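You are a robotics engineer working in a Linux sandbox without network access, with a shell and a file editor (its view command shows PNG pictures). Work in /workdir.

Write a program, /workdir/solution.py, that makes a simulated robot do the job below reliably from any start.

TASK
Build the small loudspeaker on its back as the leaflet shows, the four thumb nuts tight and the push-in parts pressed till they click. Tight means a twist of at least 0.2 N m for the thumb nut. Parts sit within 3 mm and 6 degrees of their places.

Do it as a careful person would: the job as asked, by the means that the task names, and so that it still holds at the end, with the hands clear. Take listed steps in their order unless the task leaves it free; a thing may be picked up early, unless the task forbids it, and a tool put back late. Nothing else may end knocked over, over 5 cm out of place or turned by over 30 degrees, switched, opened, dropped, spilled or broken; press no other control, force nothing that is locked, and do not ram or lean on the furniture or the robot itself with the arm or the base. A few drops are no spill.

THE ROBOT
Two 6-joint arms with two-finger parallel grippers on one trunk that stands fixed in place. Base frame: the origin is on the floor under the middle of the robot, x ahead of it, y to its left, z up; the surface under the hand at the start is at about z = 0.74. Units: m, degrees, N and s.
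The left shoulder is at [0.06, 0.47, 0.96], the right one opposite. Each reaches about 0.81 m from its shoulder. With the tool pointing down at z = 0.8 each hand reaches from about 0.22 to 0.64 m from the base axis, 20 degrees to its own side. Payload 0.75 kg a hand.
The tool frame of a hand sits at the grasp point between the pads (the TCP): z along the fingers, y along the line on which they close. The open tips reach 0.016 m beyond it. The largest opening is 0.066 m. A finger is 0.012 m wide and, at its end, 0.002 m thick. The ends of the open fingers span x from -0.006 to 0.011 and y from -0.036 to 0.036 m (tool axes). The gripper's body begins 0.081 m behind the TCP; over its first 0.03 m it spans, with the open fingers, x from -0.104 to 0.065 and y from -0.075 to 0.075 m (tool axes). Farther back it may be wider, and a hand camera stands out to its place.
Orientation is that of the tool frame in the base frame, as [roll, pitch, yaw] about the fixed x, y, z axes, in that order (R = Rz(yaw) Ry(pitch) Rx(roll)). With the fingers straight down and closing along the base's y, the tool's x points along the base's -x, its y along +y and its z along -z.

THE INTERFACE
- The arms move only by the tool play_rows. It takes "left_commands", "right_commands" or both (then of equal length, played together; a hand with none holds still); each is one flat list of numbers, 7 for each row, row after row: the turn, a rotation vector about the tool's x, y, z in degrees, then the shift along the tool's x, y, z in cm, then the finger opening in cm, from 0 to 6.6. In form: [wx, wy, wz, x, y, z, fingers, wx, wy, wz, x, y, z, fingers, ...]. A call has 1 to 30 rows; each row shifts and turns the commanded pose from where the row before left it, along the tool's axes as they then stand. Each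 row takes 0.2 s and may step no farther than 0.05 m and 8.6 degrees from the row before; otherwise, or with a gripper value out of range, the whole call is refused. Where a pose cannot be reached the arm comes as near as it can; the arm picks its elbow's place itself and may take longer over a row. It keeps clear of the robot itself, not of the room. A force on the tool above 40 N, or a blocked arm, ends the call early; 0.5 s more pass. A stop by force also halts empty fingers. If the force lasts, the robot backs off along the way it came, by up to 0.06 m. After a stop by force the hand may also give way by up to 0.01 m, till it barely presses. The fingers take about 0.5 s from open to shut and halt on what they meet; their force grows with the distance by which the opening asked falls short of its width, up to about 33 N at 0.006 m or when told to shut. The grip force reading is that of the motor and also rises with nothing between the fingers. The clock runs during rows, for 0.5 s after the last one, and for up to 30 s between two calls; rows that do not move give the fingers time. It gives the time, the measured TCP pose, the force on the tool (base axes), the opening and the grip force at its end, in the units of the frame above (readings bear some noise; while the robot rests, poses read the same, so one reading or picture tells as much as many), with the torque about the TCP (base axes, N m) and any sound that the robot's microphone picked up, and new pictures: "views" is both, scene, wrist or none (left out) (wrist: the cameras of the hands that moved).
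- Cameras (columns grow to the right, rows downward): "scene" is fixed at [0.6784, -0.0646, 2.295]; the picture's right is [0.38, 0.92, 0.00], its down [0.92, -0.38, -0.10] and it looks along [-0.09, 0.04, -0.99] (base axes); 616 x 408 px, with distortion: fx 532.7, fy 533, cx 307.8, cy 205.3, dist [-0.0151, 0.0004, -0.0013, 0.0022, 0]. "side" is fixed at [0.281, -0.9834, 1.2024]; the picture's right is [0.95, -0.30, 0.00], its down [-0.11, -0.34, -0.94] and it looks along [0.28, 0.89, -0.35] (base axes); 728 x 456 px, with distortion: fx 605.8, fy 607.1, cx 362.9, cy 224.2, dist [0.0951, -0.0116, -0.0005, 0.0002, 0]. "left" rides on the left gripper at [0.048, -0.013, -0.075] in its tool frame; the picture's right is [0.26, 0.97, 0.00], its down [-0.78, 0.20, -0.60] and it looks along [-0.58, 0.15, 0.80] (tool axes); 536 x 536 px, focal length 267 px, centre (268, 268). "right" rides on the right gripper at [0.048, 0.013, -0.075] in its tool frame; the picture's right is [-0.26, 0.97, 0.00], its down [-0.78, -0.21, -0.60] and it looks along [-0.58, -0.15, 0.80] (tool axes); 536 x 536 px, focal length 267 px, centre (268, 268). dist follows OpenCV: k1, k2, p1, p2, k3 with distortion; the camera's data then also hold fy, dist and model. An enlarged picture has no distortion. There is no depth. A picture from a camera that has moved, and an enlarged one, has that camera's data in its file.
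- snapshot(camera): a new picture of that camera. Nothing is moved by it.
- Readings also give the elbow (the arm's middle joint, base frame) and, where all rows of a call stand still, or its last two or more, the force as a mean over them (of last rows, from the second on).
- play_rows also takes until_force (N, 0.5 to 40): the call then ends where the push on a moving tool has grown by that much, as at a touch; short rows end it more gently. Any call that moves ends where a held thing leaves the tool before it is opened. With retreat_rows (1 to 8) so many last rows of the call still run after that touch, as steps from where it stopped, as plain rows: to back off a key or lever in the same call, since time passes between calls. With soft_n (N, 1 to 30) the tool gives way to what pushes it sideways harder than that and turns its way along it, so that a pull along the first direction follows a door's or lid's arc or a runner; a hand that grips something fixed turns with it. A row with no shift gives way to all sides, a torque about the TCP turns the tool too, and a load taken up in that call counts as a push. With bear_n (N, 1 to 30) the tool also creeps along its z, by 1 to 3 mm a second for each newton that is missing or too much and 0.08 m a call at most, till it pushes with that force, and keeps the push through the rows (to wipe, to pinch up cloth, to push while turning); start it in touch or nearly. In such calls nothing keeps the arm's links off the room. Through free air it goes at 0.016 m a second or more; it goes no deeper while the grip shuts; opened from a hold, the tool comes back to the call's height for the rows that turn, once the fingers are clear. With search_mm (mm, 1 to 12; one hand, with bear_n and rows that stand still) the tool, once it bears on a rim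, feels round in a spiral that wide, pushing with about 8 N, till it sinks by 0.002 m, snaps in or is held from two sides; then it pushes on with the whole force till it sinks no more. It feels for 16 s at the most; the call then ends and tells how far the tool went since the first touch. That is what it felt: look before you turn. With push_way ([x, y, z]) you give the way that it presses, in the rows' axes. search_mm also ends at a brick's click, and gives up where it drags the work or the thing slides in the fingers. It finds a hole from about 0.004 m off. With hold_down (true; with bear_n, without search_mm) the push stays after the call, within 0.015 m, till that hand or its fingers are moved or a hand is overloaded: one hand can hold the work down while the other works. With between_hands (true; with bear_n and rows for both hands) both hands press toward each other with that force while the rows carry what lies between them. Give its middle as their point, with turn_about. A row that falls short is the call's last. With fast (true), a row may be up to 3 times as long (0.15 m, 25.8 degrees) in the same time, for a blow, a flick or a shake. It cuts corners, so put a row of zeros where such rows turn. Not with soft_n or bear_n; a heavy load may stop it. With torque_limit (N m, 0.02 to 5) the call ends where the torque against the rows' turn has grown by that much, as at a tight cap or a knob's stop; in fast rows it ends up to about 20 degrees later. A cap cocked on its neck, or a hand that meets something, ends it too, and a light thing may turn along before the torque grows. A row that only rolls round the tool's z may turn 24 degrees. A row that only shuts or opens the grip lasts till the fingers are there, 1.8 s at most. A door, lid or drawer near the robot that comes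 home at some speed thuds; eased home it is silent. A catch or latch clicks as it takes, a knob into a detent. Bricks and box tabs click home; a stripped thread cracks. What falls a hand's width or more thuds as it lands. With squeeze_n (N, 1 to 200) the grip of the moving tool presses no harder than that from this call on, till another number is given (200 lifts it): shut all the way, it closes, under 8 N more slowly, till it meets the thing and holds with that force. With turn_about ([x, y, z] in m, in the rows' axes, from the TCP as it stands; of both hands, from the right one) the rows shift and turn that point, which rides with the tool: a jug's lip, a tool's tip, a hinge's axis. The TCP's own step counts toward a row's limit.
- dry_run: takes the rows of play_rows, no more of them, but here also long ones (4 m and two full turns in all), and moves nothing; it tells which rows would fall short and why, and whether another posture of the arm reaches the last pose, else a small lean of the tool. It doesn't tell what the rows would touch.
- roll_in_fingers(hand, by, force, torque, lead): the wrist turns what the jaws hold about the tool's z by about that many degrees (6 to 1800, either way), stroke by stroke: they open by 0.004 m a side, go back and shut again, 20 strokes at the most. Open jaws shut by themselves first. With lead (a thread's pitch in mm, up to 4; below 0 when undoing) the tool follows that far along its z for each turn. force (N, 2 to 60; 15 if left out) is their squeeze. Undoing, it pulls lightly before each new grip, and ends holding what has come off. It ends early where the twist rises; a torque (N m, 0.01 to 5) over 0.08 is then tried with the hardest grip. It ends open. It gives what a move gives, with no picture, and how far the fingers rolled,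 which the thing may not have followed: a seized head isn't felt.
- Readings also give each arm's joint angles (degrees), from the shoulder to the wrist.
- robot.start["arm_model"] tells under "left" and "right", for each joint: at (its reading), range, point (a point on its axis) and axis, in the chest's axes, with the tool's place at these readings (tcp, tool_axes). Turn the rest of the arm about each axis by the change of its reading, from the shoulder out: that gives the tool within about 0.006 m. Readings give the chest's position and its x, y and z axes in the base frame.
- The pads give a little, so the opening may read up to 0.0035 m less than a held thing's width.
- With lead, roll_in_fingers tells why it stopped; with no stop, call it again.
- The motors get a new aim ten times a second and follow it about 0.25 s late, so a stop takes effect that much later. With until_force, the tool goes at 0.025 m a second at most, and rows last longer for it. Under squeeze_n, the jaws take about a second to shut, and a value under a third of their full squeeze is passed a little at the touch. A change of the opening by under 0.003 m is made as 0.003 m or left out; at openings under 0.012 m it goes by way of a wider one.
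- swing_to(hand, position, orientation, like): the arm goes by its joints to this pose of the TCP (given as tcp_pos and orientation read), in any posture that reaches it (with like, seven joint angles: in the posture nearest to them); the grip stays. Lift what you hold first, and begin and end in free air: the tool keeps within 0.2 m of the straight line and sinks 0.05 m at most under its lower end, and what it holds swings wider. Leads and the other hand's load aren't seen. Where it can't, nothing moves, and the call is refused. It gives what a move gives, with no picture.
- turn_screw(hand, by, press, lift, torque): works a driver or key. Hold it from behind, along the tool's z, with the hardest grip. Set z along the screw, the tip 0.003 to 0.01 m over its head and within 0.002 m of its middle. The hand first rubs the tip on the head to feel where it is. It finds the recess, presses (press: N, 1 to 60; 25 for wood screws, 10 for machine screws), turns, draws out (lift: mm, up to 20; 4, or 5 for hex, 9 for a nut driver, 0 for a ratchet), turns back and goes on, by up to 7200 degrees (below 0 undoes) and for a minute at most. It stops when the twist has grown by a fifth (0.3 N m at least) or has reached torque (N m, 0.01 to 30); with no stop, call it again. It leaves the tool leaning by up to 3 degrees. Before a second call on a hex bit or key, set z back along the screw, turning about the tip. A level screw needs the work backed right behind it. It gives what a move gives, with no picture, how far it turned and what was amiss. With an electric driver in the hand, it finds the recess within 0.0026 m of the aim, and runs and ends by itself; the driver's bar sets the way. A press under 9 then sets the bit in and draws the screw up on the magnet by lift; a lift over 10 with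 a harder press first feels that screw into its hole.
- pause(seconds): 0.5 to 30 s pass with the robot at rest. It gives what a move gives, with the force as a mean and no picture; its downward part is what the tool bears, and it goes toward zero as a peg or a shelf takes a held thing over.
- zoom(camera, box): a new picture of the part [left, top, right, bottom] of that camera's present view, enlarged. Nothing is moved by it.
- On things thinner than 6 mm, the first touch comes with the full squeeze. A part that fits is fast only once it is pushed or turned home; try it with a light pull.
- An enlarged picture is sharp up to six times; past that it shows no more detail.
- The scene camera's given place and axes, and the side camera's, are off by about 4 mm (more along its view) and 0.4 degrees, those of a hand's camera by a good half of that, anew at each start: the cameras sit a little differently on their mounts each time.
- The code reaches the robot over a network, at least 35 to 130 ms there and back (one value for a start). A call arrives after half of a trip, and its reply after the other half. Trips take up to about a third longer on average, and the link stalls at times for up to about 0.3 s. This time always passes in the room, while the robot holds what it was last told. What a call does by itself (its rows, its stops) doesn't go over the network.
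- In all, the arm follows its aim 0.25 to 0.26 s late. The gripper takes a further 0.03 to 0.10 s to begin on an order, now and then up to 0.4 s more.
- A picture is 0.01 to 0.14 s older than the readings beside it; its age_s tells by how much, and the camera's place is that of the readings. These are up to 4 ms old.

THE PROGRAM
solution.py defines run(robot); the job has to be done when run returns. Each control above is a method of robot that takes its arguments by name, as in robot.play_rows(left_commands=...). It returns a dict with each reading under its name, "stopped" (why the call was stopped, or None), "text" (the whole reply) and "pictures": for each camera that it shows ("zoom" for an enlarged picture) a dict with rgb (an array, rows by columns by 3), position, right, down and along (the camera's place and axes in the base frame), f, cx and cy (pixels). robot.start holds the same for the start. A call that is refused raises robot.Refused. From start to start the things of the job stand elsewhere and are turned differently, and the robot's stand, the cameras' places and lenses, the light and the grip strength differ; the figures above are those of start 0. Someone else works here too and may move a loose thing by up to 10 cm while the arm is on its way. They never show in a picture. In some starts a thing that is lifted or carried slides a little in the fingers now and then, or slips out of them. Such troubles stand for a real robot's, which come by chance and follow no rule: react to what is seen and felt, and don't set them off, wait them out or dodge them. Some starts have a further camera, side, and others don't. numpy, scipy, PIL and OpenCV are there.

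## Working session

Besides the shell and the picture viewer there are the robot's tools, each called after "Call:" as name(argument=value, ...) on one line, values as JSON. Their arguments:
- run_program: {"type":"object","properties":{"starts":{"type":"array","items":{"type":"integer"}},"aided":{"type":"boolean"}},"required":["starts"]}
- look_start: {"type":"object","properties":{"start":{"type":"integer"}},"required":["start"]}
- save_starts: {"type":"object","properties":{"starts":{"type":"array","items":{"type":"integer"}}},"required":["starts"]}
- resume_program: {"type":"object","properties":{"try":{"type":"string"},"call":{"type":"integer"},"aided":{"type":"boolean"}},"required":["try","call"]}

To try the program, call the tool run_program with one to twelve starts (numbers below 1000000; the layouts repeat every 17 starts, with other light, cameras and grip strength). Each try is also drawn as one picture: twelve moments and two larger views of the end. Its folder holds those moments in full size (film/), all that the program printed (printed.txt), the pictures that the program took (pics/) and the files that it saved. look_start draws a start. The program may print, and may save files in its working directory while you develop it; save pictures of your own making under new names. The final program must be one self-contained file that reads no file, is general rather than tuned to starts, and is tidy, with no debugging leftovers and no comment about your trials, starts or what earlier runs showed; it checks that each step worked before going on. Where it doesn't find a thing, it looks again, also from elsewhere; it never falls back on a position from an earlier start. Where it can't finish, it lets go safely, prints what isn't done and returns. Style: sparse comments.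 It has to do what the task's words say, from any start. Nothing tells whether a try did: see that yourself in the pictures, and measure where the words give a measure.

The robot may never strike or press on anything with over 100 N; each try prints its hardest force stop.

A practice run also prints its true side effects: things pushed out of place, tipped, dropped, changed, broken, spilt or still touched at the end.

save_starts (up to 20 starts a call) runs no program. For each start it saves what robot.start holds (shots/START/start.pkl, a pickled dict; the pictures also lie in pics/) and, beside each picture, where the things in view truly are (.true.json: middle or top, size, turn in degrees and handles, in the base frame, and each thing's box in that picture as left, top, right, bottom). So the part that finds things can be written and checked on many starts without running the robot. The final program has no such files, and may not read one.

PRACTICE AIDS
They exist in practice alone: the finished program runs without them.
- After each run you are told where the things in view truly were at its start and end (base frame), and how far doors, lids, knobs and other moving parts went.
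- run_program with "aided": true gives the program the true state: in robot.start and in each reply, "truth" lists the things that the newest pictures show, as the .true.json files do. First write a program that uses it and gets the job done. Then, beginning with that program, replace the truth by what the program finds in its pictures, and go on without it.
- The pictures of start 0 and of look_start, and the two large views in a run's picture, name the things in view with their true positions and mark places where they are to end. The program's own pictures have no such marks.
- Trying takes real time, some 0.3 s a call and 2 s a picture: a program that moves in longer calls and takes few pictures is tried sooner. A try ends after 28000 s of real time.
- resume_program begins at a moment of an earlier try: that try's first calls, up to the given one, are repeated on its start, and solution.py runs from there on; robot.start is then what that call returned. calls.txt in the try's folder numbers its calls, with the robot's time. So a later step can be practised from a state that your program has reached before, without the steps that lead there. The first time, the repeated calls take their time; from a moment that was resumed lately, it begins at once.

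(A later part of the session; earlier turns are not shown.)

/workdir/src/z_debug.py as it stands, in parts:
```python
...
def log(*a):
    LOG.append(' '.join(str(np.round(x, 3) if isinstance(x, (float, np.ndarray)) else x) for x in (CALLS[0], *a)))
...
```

```bash
cd /workdir && cat > lg.sh <<'EOF'
#!/bin/bash
# lg.sh run start from to [grep -v pattern]
awk -v a=$3 -v b=$4 '$1+0>=a && $1+0<=b' runs/$1_start$2/log.txt | grep -v "${5:-offsets}" | sed 's/the commanded pose is now the measured one/CMD=MEAS/; s/(the readings are from after the stop)//' | cut -c1-${W:-170}
EOF
chmod +x lg.sh; ./lg.sh 021 36 338 349; ./lg.sh 021 44 262 269; ./lg.sh 021 38 352 393 "offsets\|fit"
```

```text
338 call l 474.2 [239.5 165.  852.2] 24.1 [1.9, -1.5, 4.6] -0.09 -2.8
338 descend miss [-1.9 1.3 -1.2] [-0.2 -0.2 -0.2] lead [ 0.1 -0.1 -0.1 -0.4 -0.1  0.3]
339 fit 129 nut q 0.92 n 86 [-0.6 -0.3 -0.1] [0.7 0.6 -0.1]
339 hold nut [ 0.5 -0.7 16.8] [-0.018  0.003 -1.   ]
339 fit 130 baffle q 0.88 n 251 [-0.2 -0.2 0.2] [-0.2 -0.1 -0.0]
339 ALIGN nut 2 [-1.2 0.7 -1.1] [-0.3 -0.3 -0.2]
339 TRUTH nut [0.241, 0.166, 0.841] 95.0 1 [0.834, 0.849]
340 call l 476.7 [242.3 164.7 854.1] 24.1 [1.6, -3.0, 5.8] -0.06 -3.2
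340 descend miss [1.1 1.2 0.9] [0.1 0.1 0.0] lead [-0.1 -0.  -0.  -0.3 -0.2  0.1]
341 fit 131 nut q 0.94 n 86 [-0.6 -0.3 -0.1] [0.9 0.7 -0.1]
341 hold nut [ 0.6 -0.7 16.8] [-0.02   0.003 -1.   ]
341 fit 132 baffle q 0.89 n 251 [0.1 -0.3 0.4] [-0.2 -0.1 -0.0]
341 ALIGN nut 3 [1.4 0.6 0.8] [0.2 0.2 -0.0]
341 TRUTH nut [0.244, 0.166, 0.843] 95.0 1 [0.836, 0.851]
342 call l 479.1 [241.1 163.  853.7] 24.1 [0.5, -1.9, 4.9] -0.01 -3.3
342 descend miss [-0.3 -0.4 0.3] [-0.2 0.2 0.1] lead [-0.1  0.  -0.  -0.2 -0.2  0.1]
343 fit 133 nut q 0.96 n 86 [-0.6 -0.3 -0.0] [0.9 0.6 -0.1]
343 hold nut [ 0.6 -0.7 16.8] [-0.022  0.002 -1.   ]
343 fit 134 baffle q 0.89 n 258 [-0.1 -0.2 0.1] [-0.2 -0.0 -0.0]
343 ALIGN nut 4 [0.2 -1.0 0.3] [-0.2 0.2 0.0]
343 TRUTH nut [0.243, 0.164, 0.843] 95.0 1 [0.835, 0.85]
344 call l 481.5 [240.8 162.4 852.2] 24.1 [1.8, -1.7, 5.6] -0.06 -3.0
344 descend miss [-0.5 -1.0 -0.9] [-0.0 -0.2 -0.3] lead [-0.  -0.  -0.  -0.3 -0.1  0.1]
345 fit 135 nut q 0.91 n 86 [-0.6 -0.4 -0.2] [0.8 0.6 -0.1]
345 hold nut [ 0.5 -0.7 16.9] [-0.019  0.003 -1.   ]
345 fit 136 baffle q 0.89 n 267 [0.0 0.0 0.3] [-0.1 -0.0 -0.0]
345 ALIGN nut 5 [0.1 -1.8 -1.3] [-0.3 -0.2 -0.3]
345 TRUTH nut [0.243, 0.164, 0.841] 95.0 1 [0.834, 0.849]
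346 call l 483.9 [241.4 163.7 853.5] 24.1 [2.1, -2.3, 5.3] -0.04 -3.1
346 descend miss [0.1 0.0 0.1] [0.0 -0.0 -0.2] lead [-0.  -0.  -0.  -0.3 -0.1  0.1]
347 fit 137 nut q 0.96 n 86 [-0.6 -0.3 -0.0] [0.9 0.7 -0.1]
347 hold nut [ 0.6 -0.7 16.8] [-0.021  0.003 -1.   ]
347 fit 138 baffle q 0.89 n 257 [0.0 0.1 0.2] [-0.1 -0.1 -0.0]
347 ALIGN nut 6 [0.5 -0.2 0.4] [0.0 0.0 -0.2]
347 TRUTH nut [0.243, 0.165, 0.843] 95.0 1 [0.835, 0.85]
348 call l 485.3 [241.  164.1 847.5] 24.1 [2.0, -0.2, 17.3] -0.03 -3.1
349 call l 487.8 [237.3 163.2 849.8] 0.0 [-0.9, -1.0, -0.8] -0.02 111.6 stopped in row 7 (left hand): the held thing left the tool; CMD=MEAS
349 TROUBLE the nut slipped out of the fingers ['  File "solution.py", line 701, in roll', '    return self.send([first] + [[0, 0, by / n, 0, 0, 0]] * n, **options)', '  
262 fit 118 nut q 0.8 n 88 [-0.1 0.7 0.3] [-0.3 0.2 -0.0]
262 hold nut [-0.5 -0.2 17.7] [-0.002 -0.007 -1.   ]
262 fit 119 baffle q 0.84 n 311 [-0.1 0.1 0.3] [-0.1 -0.0 -0.0]
262 ALIGN nut 4 [-1.3 1.2 -0.4] [-0.2 0.2 0.1]
262 TRUTH nut [0.345, -0.087, 0.843] 49.0 0 [0.836, 0.85]
263 call r 338.6 [346.6 -88.9 851.2] 24.1 [1.2, 3.2, 3.5] -0.05 -61.3
263 descend miss [-1.0 0.5 0.1] [-0.1 0.1 0.0] lead [-0.1 -0.4  0.3 -0.2 -0.3  0. ]
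264 fit 120 nut q 0.8 n 88 [-0.1 0.7 0.3] [-0.3 0.1 -0.0]
264 hold nut [-0.4 -0.2 17.6] [-0.003 -0.007 -1.   ]
264 fit 121 baffle q 0.85 n 313 [0.1 0.1 0.3] [-0.1 -0.0 -0.0]
264 ALIGN nut 5 [-2.6 0.9 -0.1] [-0.2 0.2 0.0]
264 TRUTH nut [0.344, -0.087, 0.843] 49.0 0 [0.836, 0.85]
265 call r 341.0 [347.8 -89.3 850.4] 24.1 [2.3, 2.5, 4.8] -0.05 -61.4
265 descend miss [0.1 0.1 -0.7] [0.2 -0.0 -0.1] lead [-0.  -0.4  0.3 -0.2 -0.2  0. ]
266 fit 122 nut q 0.8 n 88 [-0.1 0.7 0.2] [-0.3 0.2 -0.0]
266 hold nut [-0.5 -0.2 17.7] [-0.003 -0.007 -1.   ]
266 fit 123 baffle q 0.84 n 308 [-0.1 -0.1 0.3] [-0.1 -0.0 -0.0]
266 ALIGN nut 6 [-1.5 0.8 -1.1] [0.2 0.1 -0.1]
266 TRUTH nut [0.345, -0.087, 0.842] 49.0 0 [0.835, 0.849]
267 call r 343.4 [347.8 -88.3 851. ] 24.1 [1.4, 2.4, 3.6] -0.08 -61.4
267 descend miss [0.2 1.2 -0.2] [-0.0 0.0 0.1] lead [-0.1 -0.5  0.4 -0.2 -0.3  0.1]
268 call r 344.6 [347.8 -89.1 844.9] 24.1 [3.7, 5.8, 11.9] -0.04 -61.4
269 call r 346.9 [348.1 -88.6 846.2] 0.0 [-2.4, -2.6, -0.5] 0.01 -156.7 stopped in row 6 (right hand): the held thing left the tool; CMD=MEAS
269 TROUBLE the nut slipped out of the fingers ['  File "solution.py", line 701, in roll', '    return self.send([first] + [[0, 0, by / n, 0, 0, 0]] * n, **options)', '  
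352 call l 473.3 [449.1  59.1 824.7] 45.6 [-13.7, 12.8, 1.2] 0.09 -102.6
353 call l 475.3 [452.4  57.4 797.6] 45.6 [-4.1, 4.7, 3.2] -0.05 -103.1
353 descend miss [-0.7 0.8 -1.6] [0.1 0.3 -0.2] lead [-0.1 -0.5  0.1 -0.2 -0.3 -0.3]
355 call l 477.4 [453.5  59.1 758.5] 45.6 [1.5, -2.1, 4.1] -0.04 -102.9
355 descend miss [-0.2 0.2 0.2] [0.1 0.0 0.1] lead [-0.1 -0.5  0.1 -0.2 -0.4 -0.2]
356 call l 478.9 [452.7  59.5 757.1] 24.0 [-9.2, 9.6, 3.5] -0.02 -102.9
356 GRIP nut gap 24.0 width 26.0
357 call l 479.9 [445.8  65.7 771.1] 24.0 [0.0, 0.8, -6.1] -0.03 -102.7
358 call l 480.7 [446.5  65.2 787.7] 24.0 [-0.2, 0.5, -6.3] 0.0 -102.7
359 hold nut [ 0.6 -0.1 17.1] [-0.023  0.002 -1.   ]
360 call l 481.9 [448.8  62.5 823.6] 24.0 [-0.5, 0.2, -6.3] -0.02 -102.5
361 call l 483.9 [241.2 163.9 900.9] 24.0 [7.3, -8.4, -1.9] -0.07 -8.3
362 hold nut [ 0.4 -0.1 17. ] [-0.021  0.001 -1.   ]
362 ALIGN nut 0 [1.4 2.9 48.2] [1.6 1.0 -0.2]
362 TRUTH nut [0.247, 0.173, 0.891] -177.0 0 [0.884, 0.898]
363 call l 486.0 [241.9 161.7 856.1] 24.0 [1.2, -2.2, 3.8] -0.03 -7.6
363 descend miss [0.7 -0.4 3.2] [-0.2 -0.1 0.1] lead [-0.2 -0.   0.3 -0.2 -0.7 -0.2]
364 hold nut [ 0.6 -0.1 17. ] [-0.027 -0.001 -1.   ]
364 ALIGN nut 1 [1.3 -0.6 3.2] [0.1 -0.0 0.2]
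364 TRUTH nut [0.247, 0.17, 0.846] -176.0 2 [0.838, 0.853]
365 call l 488.6 [241.2 160.6 851.8] 24.0 [1.2, -0.9, 4.4] -0.06 -7.5
365 descend miss [-0.3 -1.5 -0.8] [-0.1 -0.2 0.1] lead [ 0.  -0.1  0.3 -0.3 -0.5  0.1]
366 hold nut [ 0.4 -0.1 17. ] [-0.018 -0.001 -1.   ]
366 ALIGN nut 2 [0.6 -1.8 -1.0] [-0.6 -0.5 0.0]
366 TRUTH nut [0.246, 0.169, 0.842] -177.0 2 [0.834, 0.849]
367 call l 491.1 [240.9 162.5 852.8] 24.0 [0.4, -0.4, 4.0] -0.1 -8.0
367 descend miss [-0.3 0.2 0.3] [-0.2 0.0 0.1] lead [-0.  -0.   0.2 -0.2 -0.4  0. ]
368 hold nut [ 0.3 -0.1 17.1] [-0.015 -0.    -1.   ]
368 ALIGN nut 3 [0.2 0.2 0.1] [-0.4 0.0 0.1]
368 TRUTH nut [0.245, 0.171, 0.843] -177.0 1 [0.835, 0.85]
369 call l 492.6 [240.7 162.4 847.2] 24.0 [-0.4, 2.2, 15.2] -0.01 -8.1
370 call l 495.1 [239.3 164.1 849.5] 24.0 [-1.6, 0.4, -0.9] 0.02 156.1
371 call l 498.6 [240.4 163.3 849.9] 24.4 [-1.5, 2.7, -2.2] 0.07 -156.2
372 hold nut [-0.9 -0.2 16.8] [-0.027 -0.    -1.   ]
372 NUT ON [0.1 -0.9 8.3] [1.2 -1.9 -148.4]
372 TRUTH nut [0.245, 0.172, 0.84] 32.0 1 [0.833, 0.847]
373 call l 502.6 [240.7 162.9 850.2] 34.4 [-0.5, 1.8, -0.3] 0.04 156.6
373 err [ 0.554 -0.703 -5.373]
374 call l 506.8 [240.8 162.2 849.9] 24.4 [1.9, -3.1, 1.5] -0.05 -156.2
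375 call l 510.6 [241.3 162.  850. ] 34.4 [1.9, -2.4, 0.9] -0.1 156.2
375 err [-0.046  0.197 -5.173]
376 call l 514.7 [240.4 162.2 849.4] 24.4 [-2.5, 2.3, 0.4] 0.02 -156.2
377 call l 518.5 [241.  162.  849.4] 34.4 [-0.5, 1.5, 0.9] -0.07 156.0
377 err [ 0.254  0.197 -4.573]
378 call l 524.3 [241.8 162.2 848.6] 24.4 [1.3, -3.5, -0.1] -0.02 -156.6
379 call l 528.0 [241.6 163.6 848.5] 34.4 [1.0, 0.4, 0.0] -0.1 156.1
379 err [-0.346 -1.403 -3.673]
380 call l 532.4 [240.8 163.3 848. ] 24.4 [-4.1, 6.0, 1.5] 0.13 -156.1
381 call l 536.2 [241.3 162.1 848.3] 34.4 [-2.3, 2.6, 0.3] -0.06 156.1
381 err [-0.046  0.097 -3.473]
382 call l 540.4 [241.1 162.3 847.7] 24.4 [-1.8, 3.7, 0.1] 0.0 -156.5
383 call l 544.2 [240.7 161.8 847.8] 34.4 [0.7, -0.1, 2.4] 0.0 156.6
383 err [ 0.554  0.397 -2.973]
384 call l 550.2 [241.  162.2 847.1] 24.4 [0.0, 0.4, 1.0] 0.07 -155.9
385 call l 554.0 [241.6 161.6 847. ] 34.4 [1.6, -1.0, 0.7] 0.03 156.2
385 err [-0.346  0.597 -2.173]
386 call l 558.2 [242.7 162.5 846.5] 26.0 [1.1, -3.1, -0.5] 0.23 -155.7
387 call l 561.9 [241.6 162.  846.4] 33.6 [-1.2, 2.7, 0.0] -0.01 156.1
387 err [-0.346  0.197 -1.573]
388 call l 565.1 [239.9 164.7 846.1] 0.0 [-0.5, 2.1, 0.7] 0.01 34.9 stopped in row 7 (left hand): the held thing left the tool; CMD=MEAS
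389 call l 566.1 [241.2 162.3 851. ] 34.0 [-3.0, 3.9, -3.8] -0.01 40.1
390 call l 567.1 [240.7 161.2 852.1] 0.0 [-2.6, 5.0, -3.8] 0.01 40.2
391 call l 573.5 [240.7 160.7 853.2] 0.0 [0.3, -0.9, -1.7] 0.07 -71.2
391 TIGHTEN False -0.07
392 call l 574.7 [239.4 162.  853.3] 39.6 [-3.6, 4.1, -0.8] -0.01 -71.7
393 call l 575.9 [240.5 161.1 898.4] 40.0 [0.0, -1.0, -7.0] 0.06 -71.1
393 TROUBLE the nut did not come tight ['Traceback (most recent call last):', '  File "solution.py", line 1630, in persist', '    return step(*args)', '  File "solution.p
```

```bash
cd /workdir; ls; wc -l src/*
```

```text
build.py
crop.py
dev.py
dev_models.py
lg.sh
lib0.py
mont.py
pics
runs
shots
showfits.py
sim_plan.py
smoke.py
solution.py
src
src_old1
start0
t1.py
t10.py
t11.py
t12.py
t13.py
t2.py
t20.py
t21.py
t22.py
t23.py
t24.py
t3.py
t4.py
t5.py
t6.py
t7.py
t8.py
t9.py
t_survey.py
tr.sh
x0.py
x1.py
x2.py
x3.py
  110 src/a_geom.py
  106 src/b_shape.py
  144 src/c_parts.py
  161 src/d_view.py
   33 src/e_kin.py
  221 src/f_arm.py
  267 src/g_plan.py
  164 src/h_survey.py
  456 src/j_job.py
   71 src/z_debug.py
 1733 total
```

```bash
cd /workdir; cat src/a_geom.py src/b_shape.py src/c_parts.py
```

```text
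"""Builds the small loudspeaker: board, damping blocks, baffle, thumb nuts, drivers, vents, knob."""
import itertools

import cv2
import numpy as np
from scipy.linalg import block_diag
from scipy.spatial import ConvexHull
from scipy.spatial.transform import Rotation

MM = 0.001
DEG = np.pi / 180
TABLE = 0.74
EX, EY, EZ = np.eye(3)
DOWN = np.diag([-1.0, 1.0, -1.0])
HANDS = ("left", "right")


class Trouble(Exception):
    """A step did not work out."""


class Stopped(Trouble):
    """A move ended early."""


# ---------------------------------------------------------------- geometry

def norm(v):
    return float(np.linalg.norm(v))


def unit(v):
    return v / (np.linalg.norm(v, axis=-1, keepdims=True) + 1e-12)


def wrap(a, period=2 * np.pi):
    return (a + period / 2) % period - period / 2


def turn(v):
    return cv2.Rodrigues(np.asarray(v, float))[0]


def turn_of(R):
    return Rotation.from_matrix(R).as_rotvec()


def pose(p=(0, 0, 0), R=np.eye(3)):
    T = np.eye(4)
    T[:3, :3], T[:3, 3] = R, p
    return T


def flat_pose(x, y, z, yaw=0.0):
    return pose((x, y, z), turn(EZ * yaw))


def inv(T):
    return pose(-T[:3, :3].T @ T[:3, 3], T[:3, :3].T)


def apply(T, X):
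    return np.asarray(X) @ T[:3, :3].T + T[:3, 3]


def nudged(T, x):
    """T shifted by x[:3] and turned about its own origin by x[3:], both along the outer axes."""
    return pose(T[:3, 3] + x[:3], turn(x[3:]) @ T[:3, :3])


def shifted(T, d):
    return pose(T[:3, 3] + d, T[:3, :3])


def offset(T, base):
    return np.r_[T[:3, 3] - base[:3, 3], turn_of(T[:3, :3] @ base[:3, :3].T)]


def bearing(v):
    return float(np.arctan2(v[1], v[0]))


def level(angle):
    return np.array([np.cos(angle), np.sin(angle), 0.0])


def angle_between(a, b):
    return float(np.arccos(np.clip(unit(a) @ unit(b), -1, 1)))


def turn_onto(a, b):
    return turn(unit(np.cross(a, b)) * angle_between(a, b))


def skew(v):
    return np.array([[0, -v[2], v[1]], [v[2], 0, -v[0]], [-v[1], v[0], 0]])


def carry(lever):
    """Turns a nudge about one point into the same nudge about a point that lies lever away."""
    return np.block([[np.eye(3), -skew(lever)], [np.zeros((3, 3)), np.eye(3)]])


def both(R):
    return np.kron(np.eye(2), R)


def spread(*sigmas):
    """Covariance of a pose from three sigmas in mm and three in degrees."""
    return np.diag(np.square(np.array(sigmas) * [MM, MM, MM, DEG, DEG, DEG]))

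# ---------------------------------------------------------------- shapes

class Shape:
    """Boxes (with holes along z), wedges and bodies turned about z, given in mm."""

    def __init__(self):
        self.boxes, self.holes, self.cones, self.wedges, self.lines, self.rings = [], [], [], [], [], []

    def box(self, centre, size, z, colour, holes=()):
        lo = np.r_[np.subtract(centre, np.divide(size, 2)), z[0]] * MM
        hi = np.r_[np.add(centre, np.divide(size, 2)), z[1]] * MM
        self.boxes.append(np.r_[lo, hi, colour])
        for a, b in itertools.combinations(itertools.product((0, 1), repeat=3), 2):
            if np.abs(np.subtract(a, b)).sum() == 1:
                self.lines.append(np.r_[np.where(a, hi, lo), np.where(b, hi, lo)])
        for x, y, r in holes:
            self.holes.append((len(self.boxes) - 1, x * MM, y * MM, r * MM))
            self.rings += [np.array([x, y, h, r]) * MM for h in z]
        return self

    def lathe(self, centre, *profile):
        """profile: (radius, height, colour of the stretch that follows), from the foot up and inward."""
        for (r0, z0, colour), (r1, z1, _) in zip(profile, profile[1:]):
            z1 = z1 + 0.02 * (z0 == z1)
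            self.cones.append(np.r_[np.array([*centre, r0, z0, r1, z1]) * MM, colour])
        self.rings += [np.array([*centre, z, r]) * MM for r, z, _ in profile if r > 0]
        return self

    def wedge(self, *sections):
        """A black convex body through rectangles (z, x range, y range); the first stretch has edges."""
        corners = np.array([[(x, y, z) for x in xs for y in ys] for z, xs, ys in sections]) * MM
        self.wedges.append(np.unique(ConvexHull(corners.reshape(-1, 3)).equations.round(7), axis=0))
        tip, back = corners[:2]
        self.lines += [np.r_[a, b] for a, b in zip([*tip, *tip], [*back, *tip[[1, 3, 0, 2]]])]
        return self

    def distance(self, X):
        """Distance from points to the shape, with its holes filled and its cones widened to cylinders."""
        gaps = [np.abs(X - (b[:3] + b[3:6]) / 2) - (b[3:6] - b[:3]) / 2 for b in self.boxes]
        gaps += [np.c_[np.hypot(*(X[:, :2] - c[:2]).T) - max(c[2], c[4]),
                       np.abs(X[:, 2] - (c[3] + c[5]) / 2) - abs(c[5] - c[3]) / 2] for c in self.cones]
        return min((np.linalg.norm(np.maximum(g, 0), axis=1) + np.minimum(g.max(1), 0)).min() for g in gaps)

    def cast(self, eye, rays):
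        """Depth, colour and normal of the first surface along each ray."""
        n = np.arange(len(rays))
        depth, colour, normal = np.full(len(n), np.inf), np.zeros((len(n), 3)), np.zeros((len(n), 3))
        rays = np.where(np.abs(rays) < 1e-9, 1e-9, rays)
        if self.boxes:
            B = np.array(self.boxes)
            a, b = (B[:, :3] - eye) / rays[:, None], (B[:, 3:6] - eye) / rays[:, None]
            near = np.minimum(a, b)
            enter, leave, face = near.max(2), np.maximum(a, b).min(2), near.argmax(2)
            for k, x, y, r in self.holes:
                o, d = eye[:2] - (x, y), rays[:, :2]
                qa, qb = (d * d).sum(1), d @ o
                root = np.sqrt(np.maximum(qb * qb - qa * (o @ o - r * r), 0))
                inside = ((-qb - root) / qa < enter[:, k]) & (enter[:, k] < (-qb + root) / qa)
                enter[inside, k], face[inside, k] = ((-qb + root) / qa)[inside], 0
            enter[(enter > leave) | (enter < 0)] = np.inf
            k = enter.argmin(1)
            depth, colour, normal = enter[n, k], B[k, 6:], -np.eye(3)[face[n, k]] * np.sign(rays)
        if self.cones:
            C = np.array(self.cones)
            slope = (C[:, 4] - C[:, 2]) / (C[:, 5] - C[:, 3])
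            o, r, dr = eye[:2] - C[:, :2], C[:, 2] + slope * (eye[2] - C[:, 3]), rays[:, 2:] * slope
            qa, qb = (rays[:, :2] ** 2).sum(1)[:, None] - dr * dr, rays[:, :2] @ o.T - r * dr
            disc = qb * qb - qa * ((o * o).sum(1) - r * r)
            t = (np.array([-1, 1])[:, None, None] * np.sqrt(np.abs(disc)) - qb) / qa
            along = (eye[2] + t * rays[:, 2:] - C[:, 3]) / (C[:, 5] - C[:, 3])
            t = np.where((disc > 0) & (along >= 0) & (along <= 1) & (t > 0), t, np.inf).min(0)
            k = t.argmin(1)
            hit = t[n, k] < depth
            k, t = k[hit], t[n, k][hit]
            out = unit(np.c_[unit(o[k] + t[:, None] * rays[hit, :2]), -slope[k]])
            depth[hit], colour[hit] = t, C[k, 6:]
            normal[hit] = -out * np.sign((out * rays[hit]).sum(1))[:, None]
        for planes in self.wedges:
            speed = rays @ planes[:, :3].T + 1e-12
            t = -(planes[:, :3] @ eye + planes[:, 3]) / speed
            enter, leave = np.where(speed < 0, t, -np.inf).max(1), np.where(speed < 0, np.inf, t).min(1)
            hit = (enter < leave) & (enter > 0) & (enter < depth)
            depth[hit], colour[hit], normal[hit] = enter[hit], BLACK, 0
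        return depth, colour, normal

    def outline(self, eye, pitch):
        """Points and tangents on all edges and silhouettes; pitch(points) gives their spacing."""
        lines = list(self.lines)
        for x, y, r0, z0, r1, z1, *_ in self.cones:
            to = eye[:2] - (x, y)
            cos = (r0 + (r1 - r0) / (z1 - z0) * (eye[2] - z0)) / (norm(to) + 1e-9)
            for side in (-1, 1) if abs(cos) < 1 else ():
                d = level(bearing(to) + side * np.arccos(cos))
                lines.append(np.r_[(x, y, z0) + r0 * d, (x, y, z1) + r1 * d])
        points, tangents = [], []
        for line in lines:
            a, b = line[:3], line[3:]
            n = int(norm(b - a) / pitch((a + b) / 2))
            points.append(a + (np.arange(n)[:, None] + 0.5) / max(n, 1) * (b - a))
            tangents.append(np.tile(unit(b - a), (n, 1)))
        for ring in self.rings:
            a = np.linspace(0, 2 * np.pi, max(8, int(2 * np.pi * ring[3] / pitch(ring[:3]))), endpoint=False)
            points.append(ring[:3] + ring[3] * np.c_[np.cos(a), np.sin(a), 0 * a])
            tangents.append(np.c_[-np.sin(a), np.cos(a), 0 * a])
        return np.vstack(points), np.vstack(tangents)

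WOOD, PLY, WALNUT, SLATE = (185, 140, 85), (175, 132, 80), (85, 58, 48), (72, 70, 75)
STEEL, BRASS, COPPER, RED = (215, 210, 200), (205, 145, 25), (150, 70, 25), (185, 52, 38)
GREEN, YELLOW, WHITE, FOAM = (55, 110, 62), (220, 170, 45), (225, 208, 185), (165, 150, 132)
BLACK, DARK, CONE, ALLOY = (55, 51, 49), (22, 20, 17), (138, 143, 124), (190, 182, 170)
CORNERS = list(itertools.product((-1, 1), repeat=2))
STUDS = [(114 * i, 64 * j) for i, j in CORNERS]
RIM, FACE = 72, 84


def cabinet_shape():
    s = Shape().box((0, 0), (237, 137), (0, 10.3), PLY)
    for k in (-1, 1):
        s.box((0, 74.2 * k), (260, 11.6), (0, RIM), WALNUT).box((124.2 * k, 0), (11.6, 136.8), (0, RIM), WALNUT)
        s.box((28.5 * k - 50, 0), (3.5, 98.5), (10.3, 15.8), PLY)
    for k in (-1, 0, 1):
        s.box((-50, 47.5 * k), (53.5, 3.5), (10.3, 15.8), PLY)
    for i, j in CORNERS:
        s.box((111.4 * i, 61.4 * j), (14, 14), (10.3, 71.6), PLY)
        s.lathe((114 * i, 64 * j), (2.4, 71.6, STEEL), (2.4, 90, STEEL), (0, 91, None))
        s.lathe((72 + 28 * i, 19.3 * j), (4.5, 10.3, WHITE), (4.5, 17, WHITE), (0, 17, None))
        if j < 0:
            s.lathe((72 + 28 * i, -19.3), (2.2, 17, WHITE), (2.2, 24.4, WHITE), (0, 24.4, None))
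    return s


SHAPES = {
    "cabinet": cabinet_shape(),
    "baffle": Shape()
    .box((0, 0), (260, 160), (0, 12), SLATE,
         [(x, y, 3.6) for x, y in STUDS] + [(-50, 0, 45.1), (58, 0, 18.7), (30, 50, 13.5), (30, -50, 13.5)])
    .lathe((108, 0), (4.8, 12, STEEL), (4.8, 14.2, STEEL), (2.4, 14.2, STEEL), (2.4, 24, STEEL), (0, 24, None)),
    "board": Shape()
    .box((0, 0), (72, 55), (0, 2.5), GREEN, [(28, -19, 3), (-28, -19, 3)])
    .box((27, 9), (7.9, 24), (2.5, 9.4), WHITE)
    .lathe((-27, 12), (5.4, 2.5, YELLOW), (5.4, 14.3, YELLOW), (0, 14.3, None))
    .lathe((0, 0), (16, 2.5, BLACK), (16, 4.7, BLACK), (14.7, 4.7, COPPER), (14.7, 23, BLACK), (16, 23, BLACK),
           (16, 25, BLACK), (0, 25, None)),
    "block": Shape().box((0, 0), (49.4, 40.4), (0, 23.7), FOAM),
    "nut": Shape().lathe((0, 0), (9, 0, BLACK), (9, 4.5, BLACK), (13.05, 4.5, BRASS), (12.8, 14, BRASS),
                         (3.25, 14, BLACK), (3.25, 0, None)),
    "woofer": Shape().lathe((0, 0), (30, 0, BLACK), (30, 14, BLACK), (44, 44.5, BLACK), (54, 44.5, BLACK),
                            (54, 48.5, BLACK), (41, 48.5, DARK), (34.1, 46.3, CONE), (10.8, 40, COPPER),
                            (10.8, 61, COPPER), (7, 68, COPPER), (0, 71, None)),
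    "tweeter": Shape().lathe((0, 0), (18.2, 0, (150, 120, 80)), (18.2, 21.5, BLACK), (25, 21.5, (200, 160, 110)),
                             (25, 31, ALLOY), (22.5, 32, ALLOY), (10.75, 27.8, BLACK), (0, 29.5, None)),
    "vent": Shape().lathe((0, 0), (10, 0, RED), (11.9, 0, RED), (13.1, 1.8, RED), (13.1, 42.3, RED), (17, 42.3, RED),
                          (17, 51.4, RED), (13.9, 51.4, (90, 20, 12)), (10, 0, None)),
    "knob": Shape().lathe((0, 0), (8.6, 0, (95, 78, 60)), (7.9, 10.9, WHITE), (7.6, 19, WHITE), (0, 19, None)),
}



def fingers_shape(gap, whole=True):
    s = Shape()
    for k in (-1, 1):
        tip, middle, knee, root = ((z, xs, k * (gap / 2 / MM + np.array(ys))) for z, xs, ys in FINGER)
        s.wedge(tip, middle)
        if whole:
            s.wedge(middle, knee).wedge(knee, root)
    return s


FINGER = [(15.2, (-1, 8.6), (0, 2.3)), (-20, (-13.6, 15.8), (3.4, 17.3)), (-44, (-22, 24), (5.3, 29)),
          (-81, (-25, 29), (7, 33))]
CLOUDS = {kind: np.vstack([shape.outline(EZ, lambda _: 0.015)[0], np.reshape(shape.lines, (-1, 3))])
          for kind, shape in SHAPES.items()}
BODY = np.array([p for xs, ys, zs in [((-25, 0, 30), range(-75, 76, 15), (-81,)),
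                                      ((45, 65), (-25, -8, 8, 25), (-66, -85, -105)),
                                      ((-45, -65, -88, -110), (-24, 0, 24), (-100, -125))]
                 for p in itertools.product(xs, ys, zs)]) * MM
FINGER_CLOUD = fingers_shape(0).outline(EZ, lambda _: 0.009)[0]


def hand_cloud(gap):
    return np.vstack([BODY, FINGER_CLOUD + np.sign(FINGER_CLOUD[:, 1:2] + 1e-9) * EY * gap / 2])


class Grip:
    """Where the pads meet a part (mm) and the heading along which they close (None: any; AXIAL: along z).

    A grip with a penalty serves only to move the part nearer, not to fit it.
    """

    def __init__(self, point, heading, width, squeeze=200, penalty=0.0, spare=20, lean=50, skew=0):
        self.point, self.heading, self.width = np.array(point) * MM, heading, width * MM
        self.opening, self.squeeze, self.penalty = min(width + spare, 66) * MM, squeeze, penalty
        self.lean, self.skews = lean * DEG, {0, -skew * DEG, skew * DEG}


AXIAL = "axial"
PAD, TIP = np.array([2.5, 0, 8.5]) * MM, np.array([3, 0, 15.2]) * MM
GRIPS = {
    "cabinet": [*(Grip((x, 74.2 * k, 56), 90, 11.6, spare=26, lean=30) for x in (-70, 0, 70) for k in (-1, 1)),
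                *(Grip((124.2 * k, 0, 56), 0, 11.6, spare=26, lean=30) for k in (-1, 1))],
    "board": [*(Grip((0, 0, 16), heading, 29.4, 25) for heading in (90, 70, 110)), Grip((0, 0, 24), None, 32, 25, 0.7)],
    "block": [Grip((0, 0, 17), 0, 49.4, 8), Grip((0, 0, 15), 90, 40.4, 8, 0.1, spare=26, skew=18)],
    "baffle": [Grip((17.2, 0, 7), 0, 44.2, spare=16, lean=36),
               *(Grip((3.3, 33.3 * k, 7), 32 * k, 35.8, 200, 1, spare=12, lean=21) for k in (-1, 1)),
               *(Grip((-50, 62.5 * k, 7), 90, 35, 200, 2) for k in (-1, 1)),
               *(Grip((30, 71.7 * k, 7), 90, 16.5, 200, 2.2, spare=12, lean=29) for k in (-1, 1)),
               Grip((103.4, 0, 7), 0, 53.3, 200, 2.4, lean=36), Grip((-112.5, 0, 7), 0, 35, 200, 2.6)],
    "nut": [Grip((0, 0, 10), None, 26, 25)],
    "woofer": [Grip((0, 0, 53), None, 21.6)],
    "tweeter": [Grip((0, 0, 30), None, 50)],
    "vent": [Grip((0, 0, 51), None, 34)],
    "knob": [Grip((0, 0, 14), None, 16.2)],
}
GRIPS_LYING = {
    "vent": [Grip((0, 0, 47), None, 34), Grip((0, 0, 27), None, 26.2, 25, 1.5, skew=22),
             Grip((0, 0, 25.7), AXIAL, 51.4, 25, 2)],
    "knob": [Grip((0, 0, 10), None, 16.2, skew=22), Grip((0, 0, 9.5), AXIAL, 19, 25, 1, skew=18)],
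}
# In the leaflet's order: where each part's foot goes, in the cabinet's frame (mm).
SEATS = [("board", (72, 0, 17)), ("block", (-50, -23.75, 10.3)), ("block", (-50, 23.75, 10.3)),
         ("baffle", (0, 0, RIM)), *(("nut", (*STUDS[k], FACE)) for k in (0, 3, 1, 2)),
         ("tweeter", (58, 0, FACE - 21.5)), ("woofer", (-50, 0, FACE - 44.5)),
         ("vent", (30, -50, FACE - 42.3)), ("vent", (30, 50, FACE - 42.3)), ("knob", (108, 0, FACE + 2.2))]
# Height of each part's foot when it first meets the work (mm).
FIRST_TOUCH = {"board": 24.4, "block": 15.8, "baffle": 91, "nut": 91, "tweeter": FACE, "woofer": FACE - 36,
               "vent": FACE, "knob": RIM + 24}
WEIGHT = {"baffle": 3.7, "woofer": 7.0}
PUSH_IN = ("tweeter", "woofer", "vent", "knob")
# Height of the face that the fingertips may press on, and their opening for it (mm).
PRESS = {"tweeter": (31.5, 42), "woofer": (70, 0), "vent": (51.4, 28.5), "knob": (19, 0)}
STROKE = 157


class Part:
    def __init__(self, kind, T):
        self.kind, self.pose, self.shape, self.cloud = kind, T, SHAPES[kind], CLOUDS[kind]
        self.seat, self.visited = None, []

    @property
    def place(self):
        return self.pose[:3, 3]

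    @property
    def upright(self):
        return self.pose[2, 2] > 0.9

    @property
    def round(self):
        return not self.shape.boxes
```

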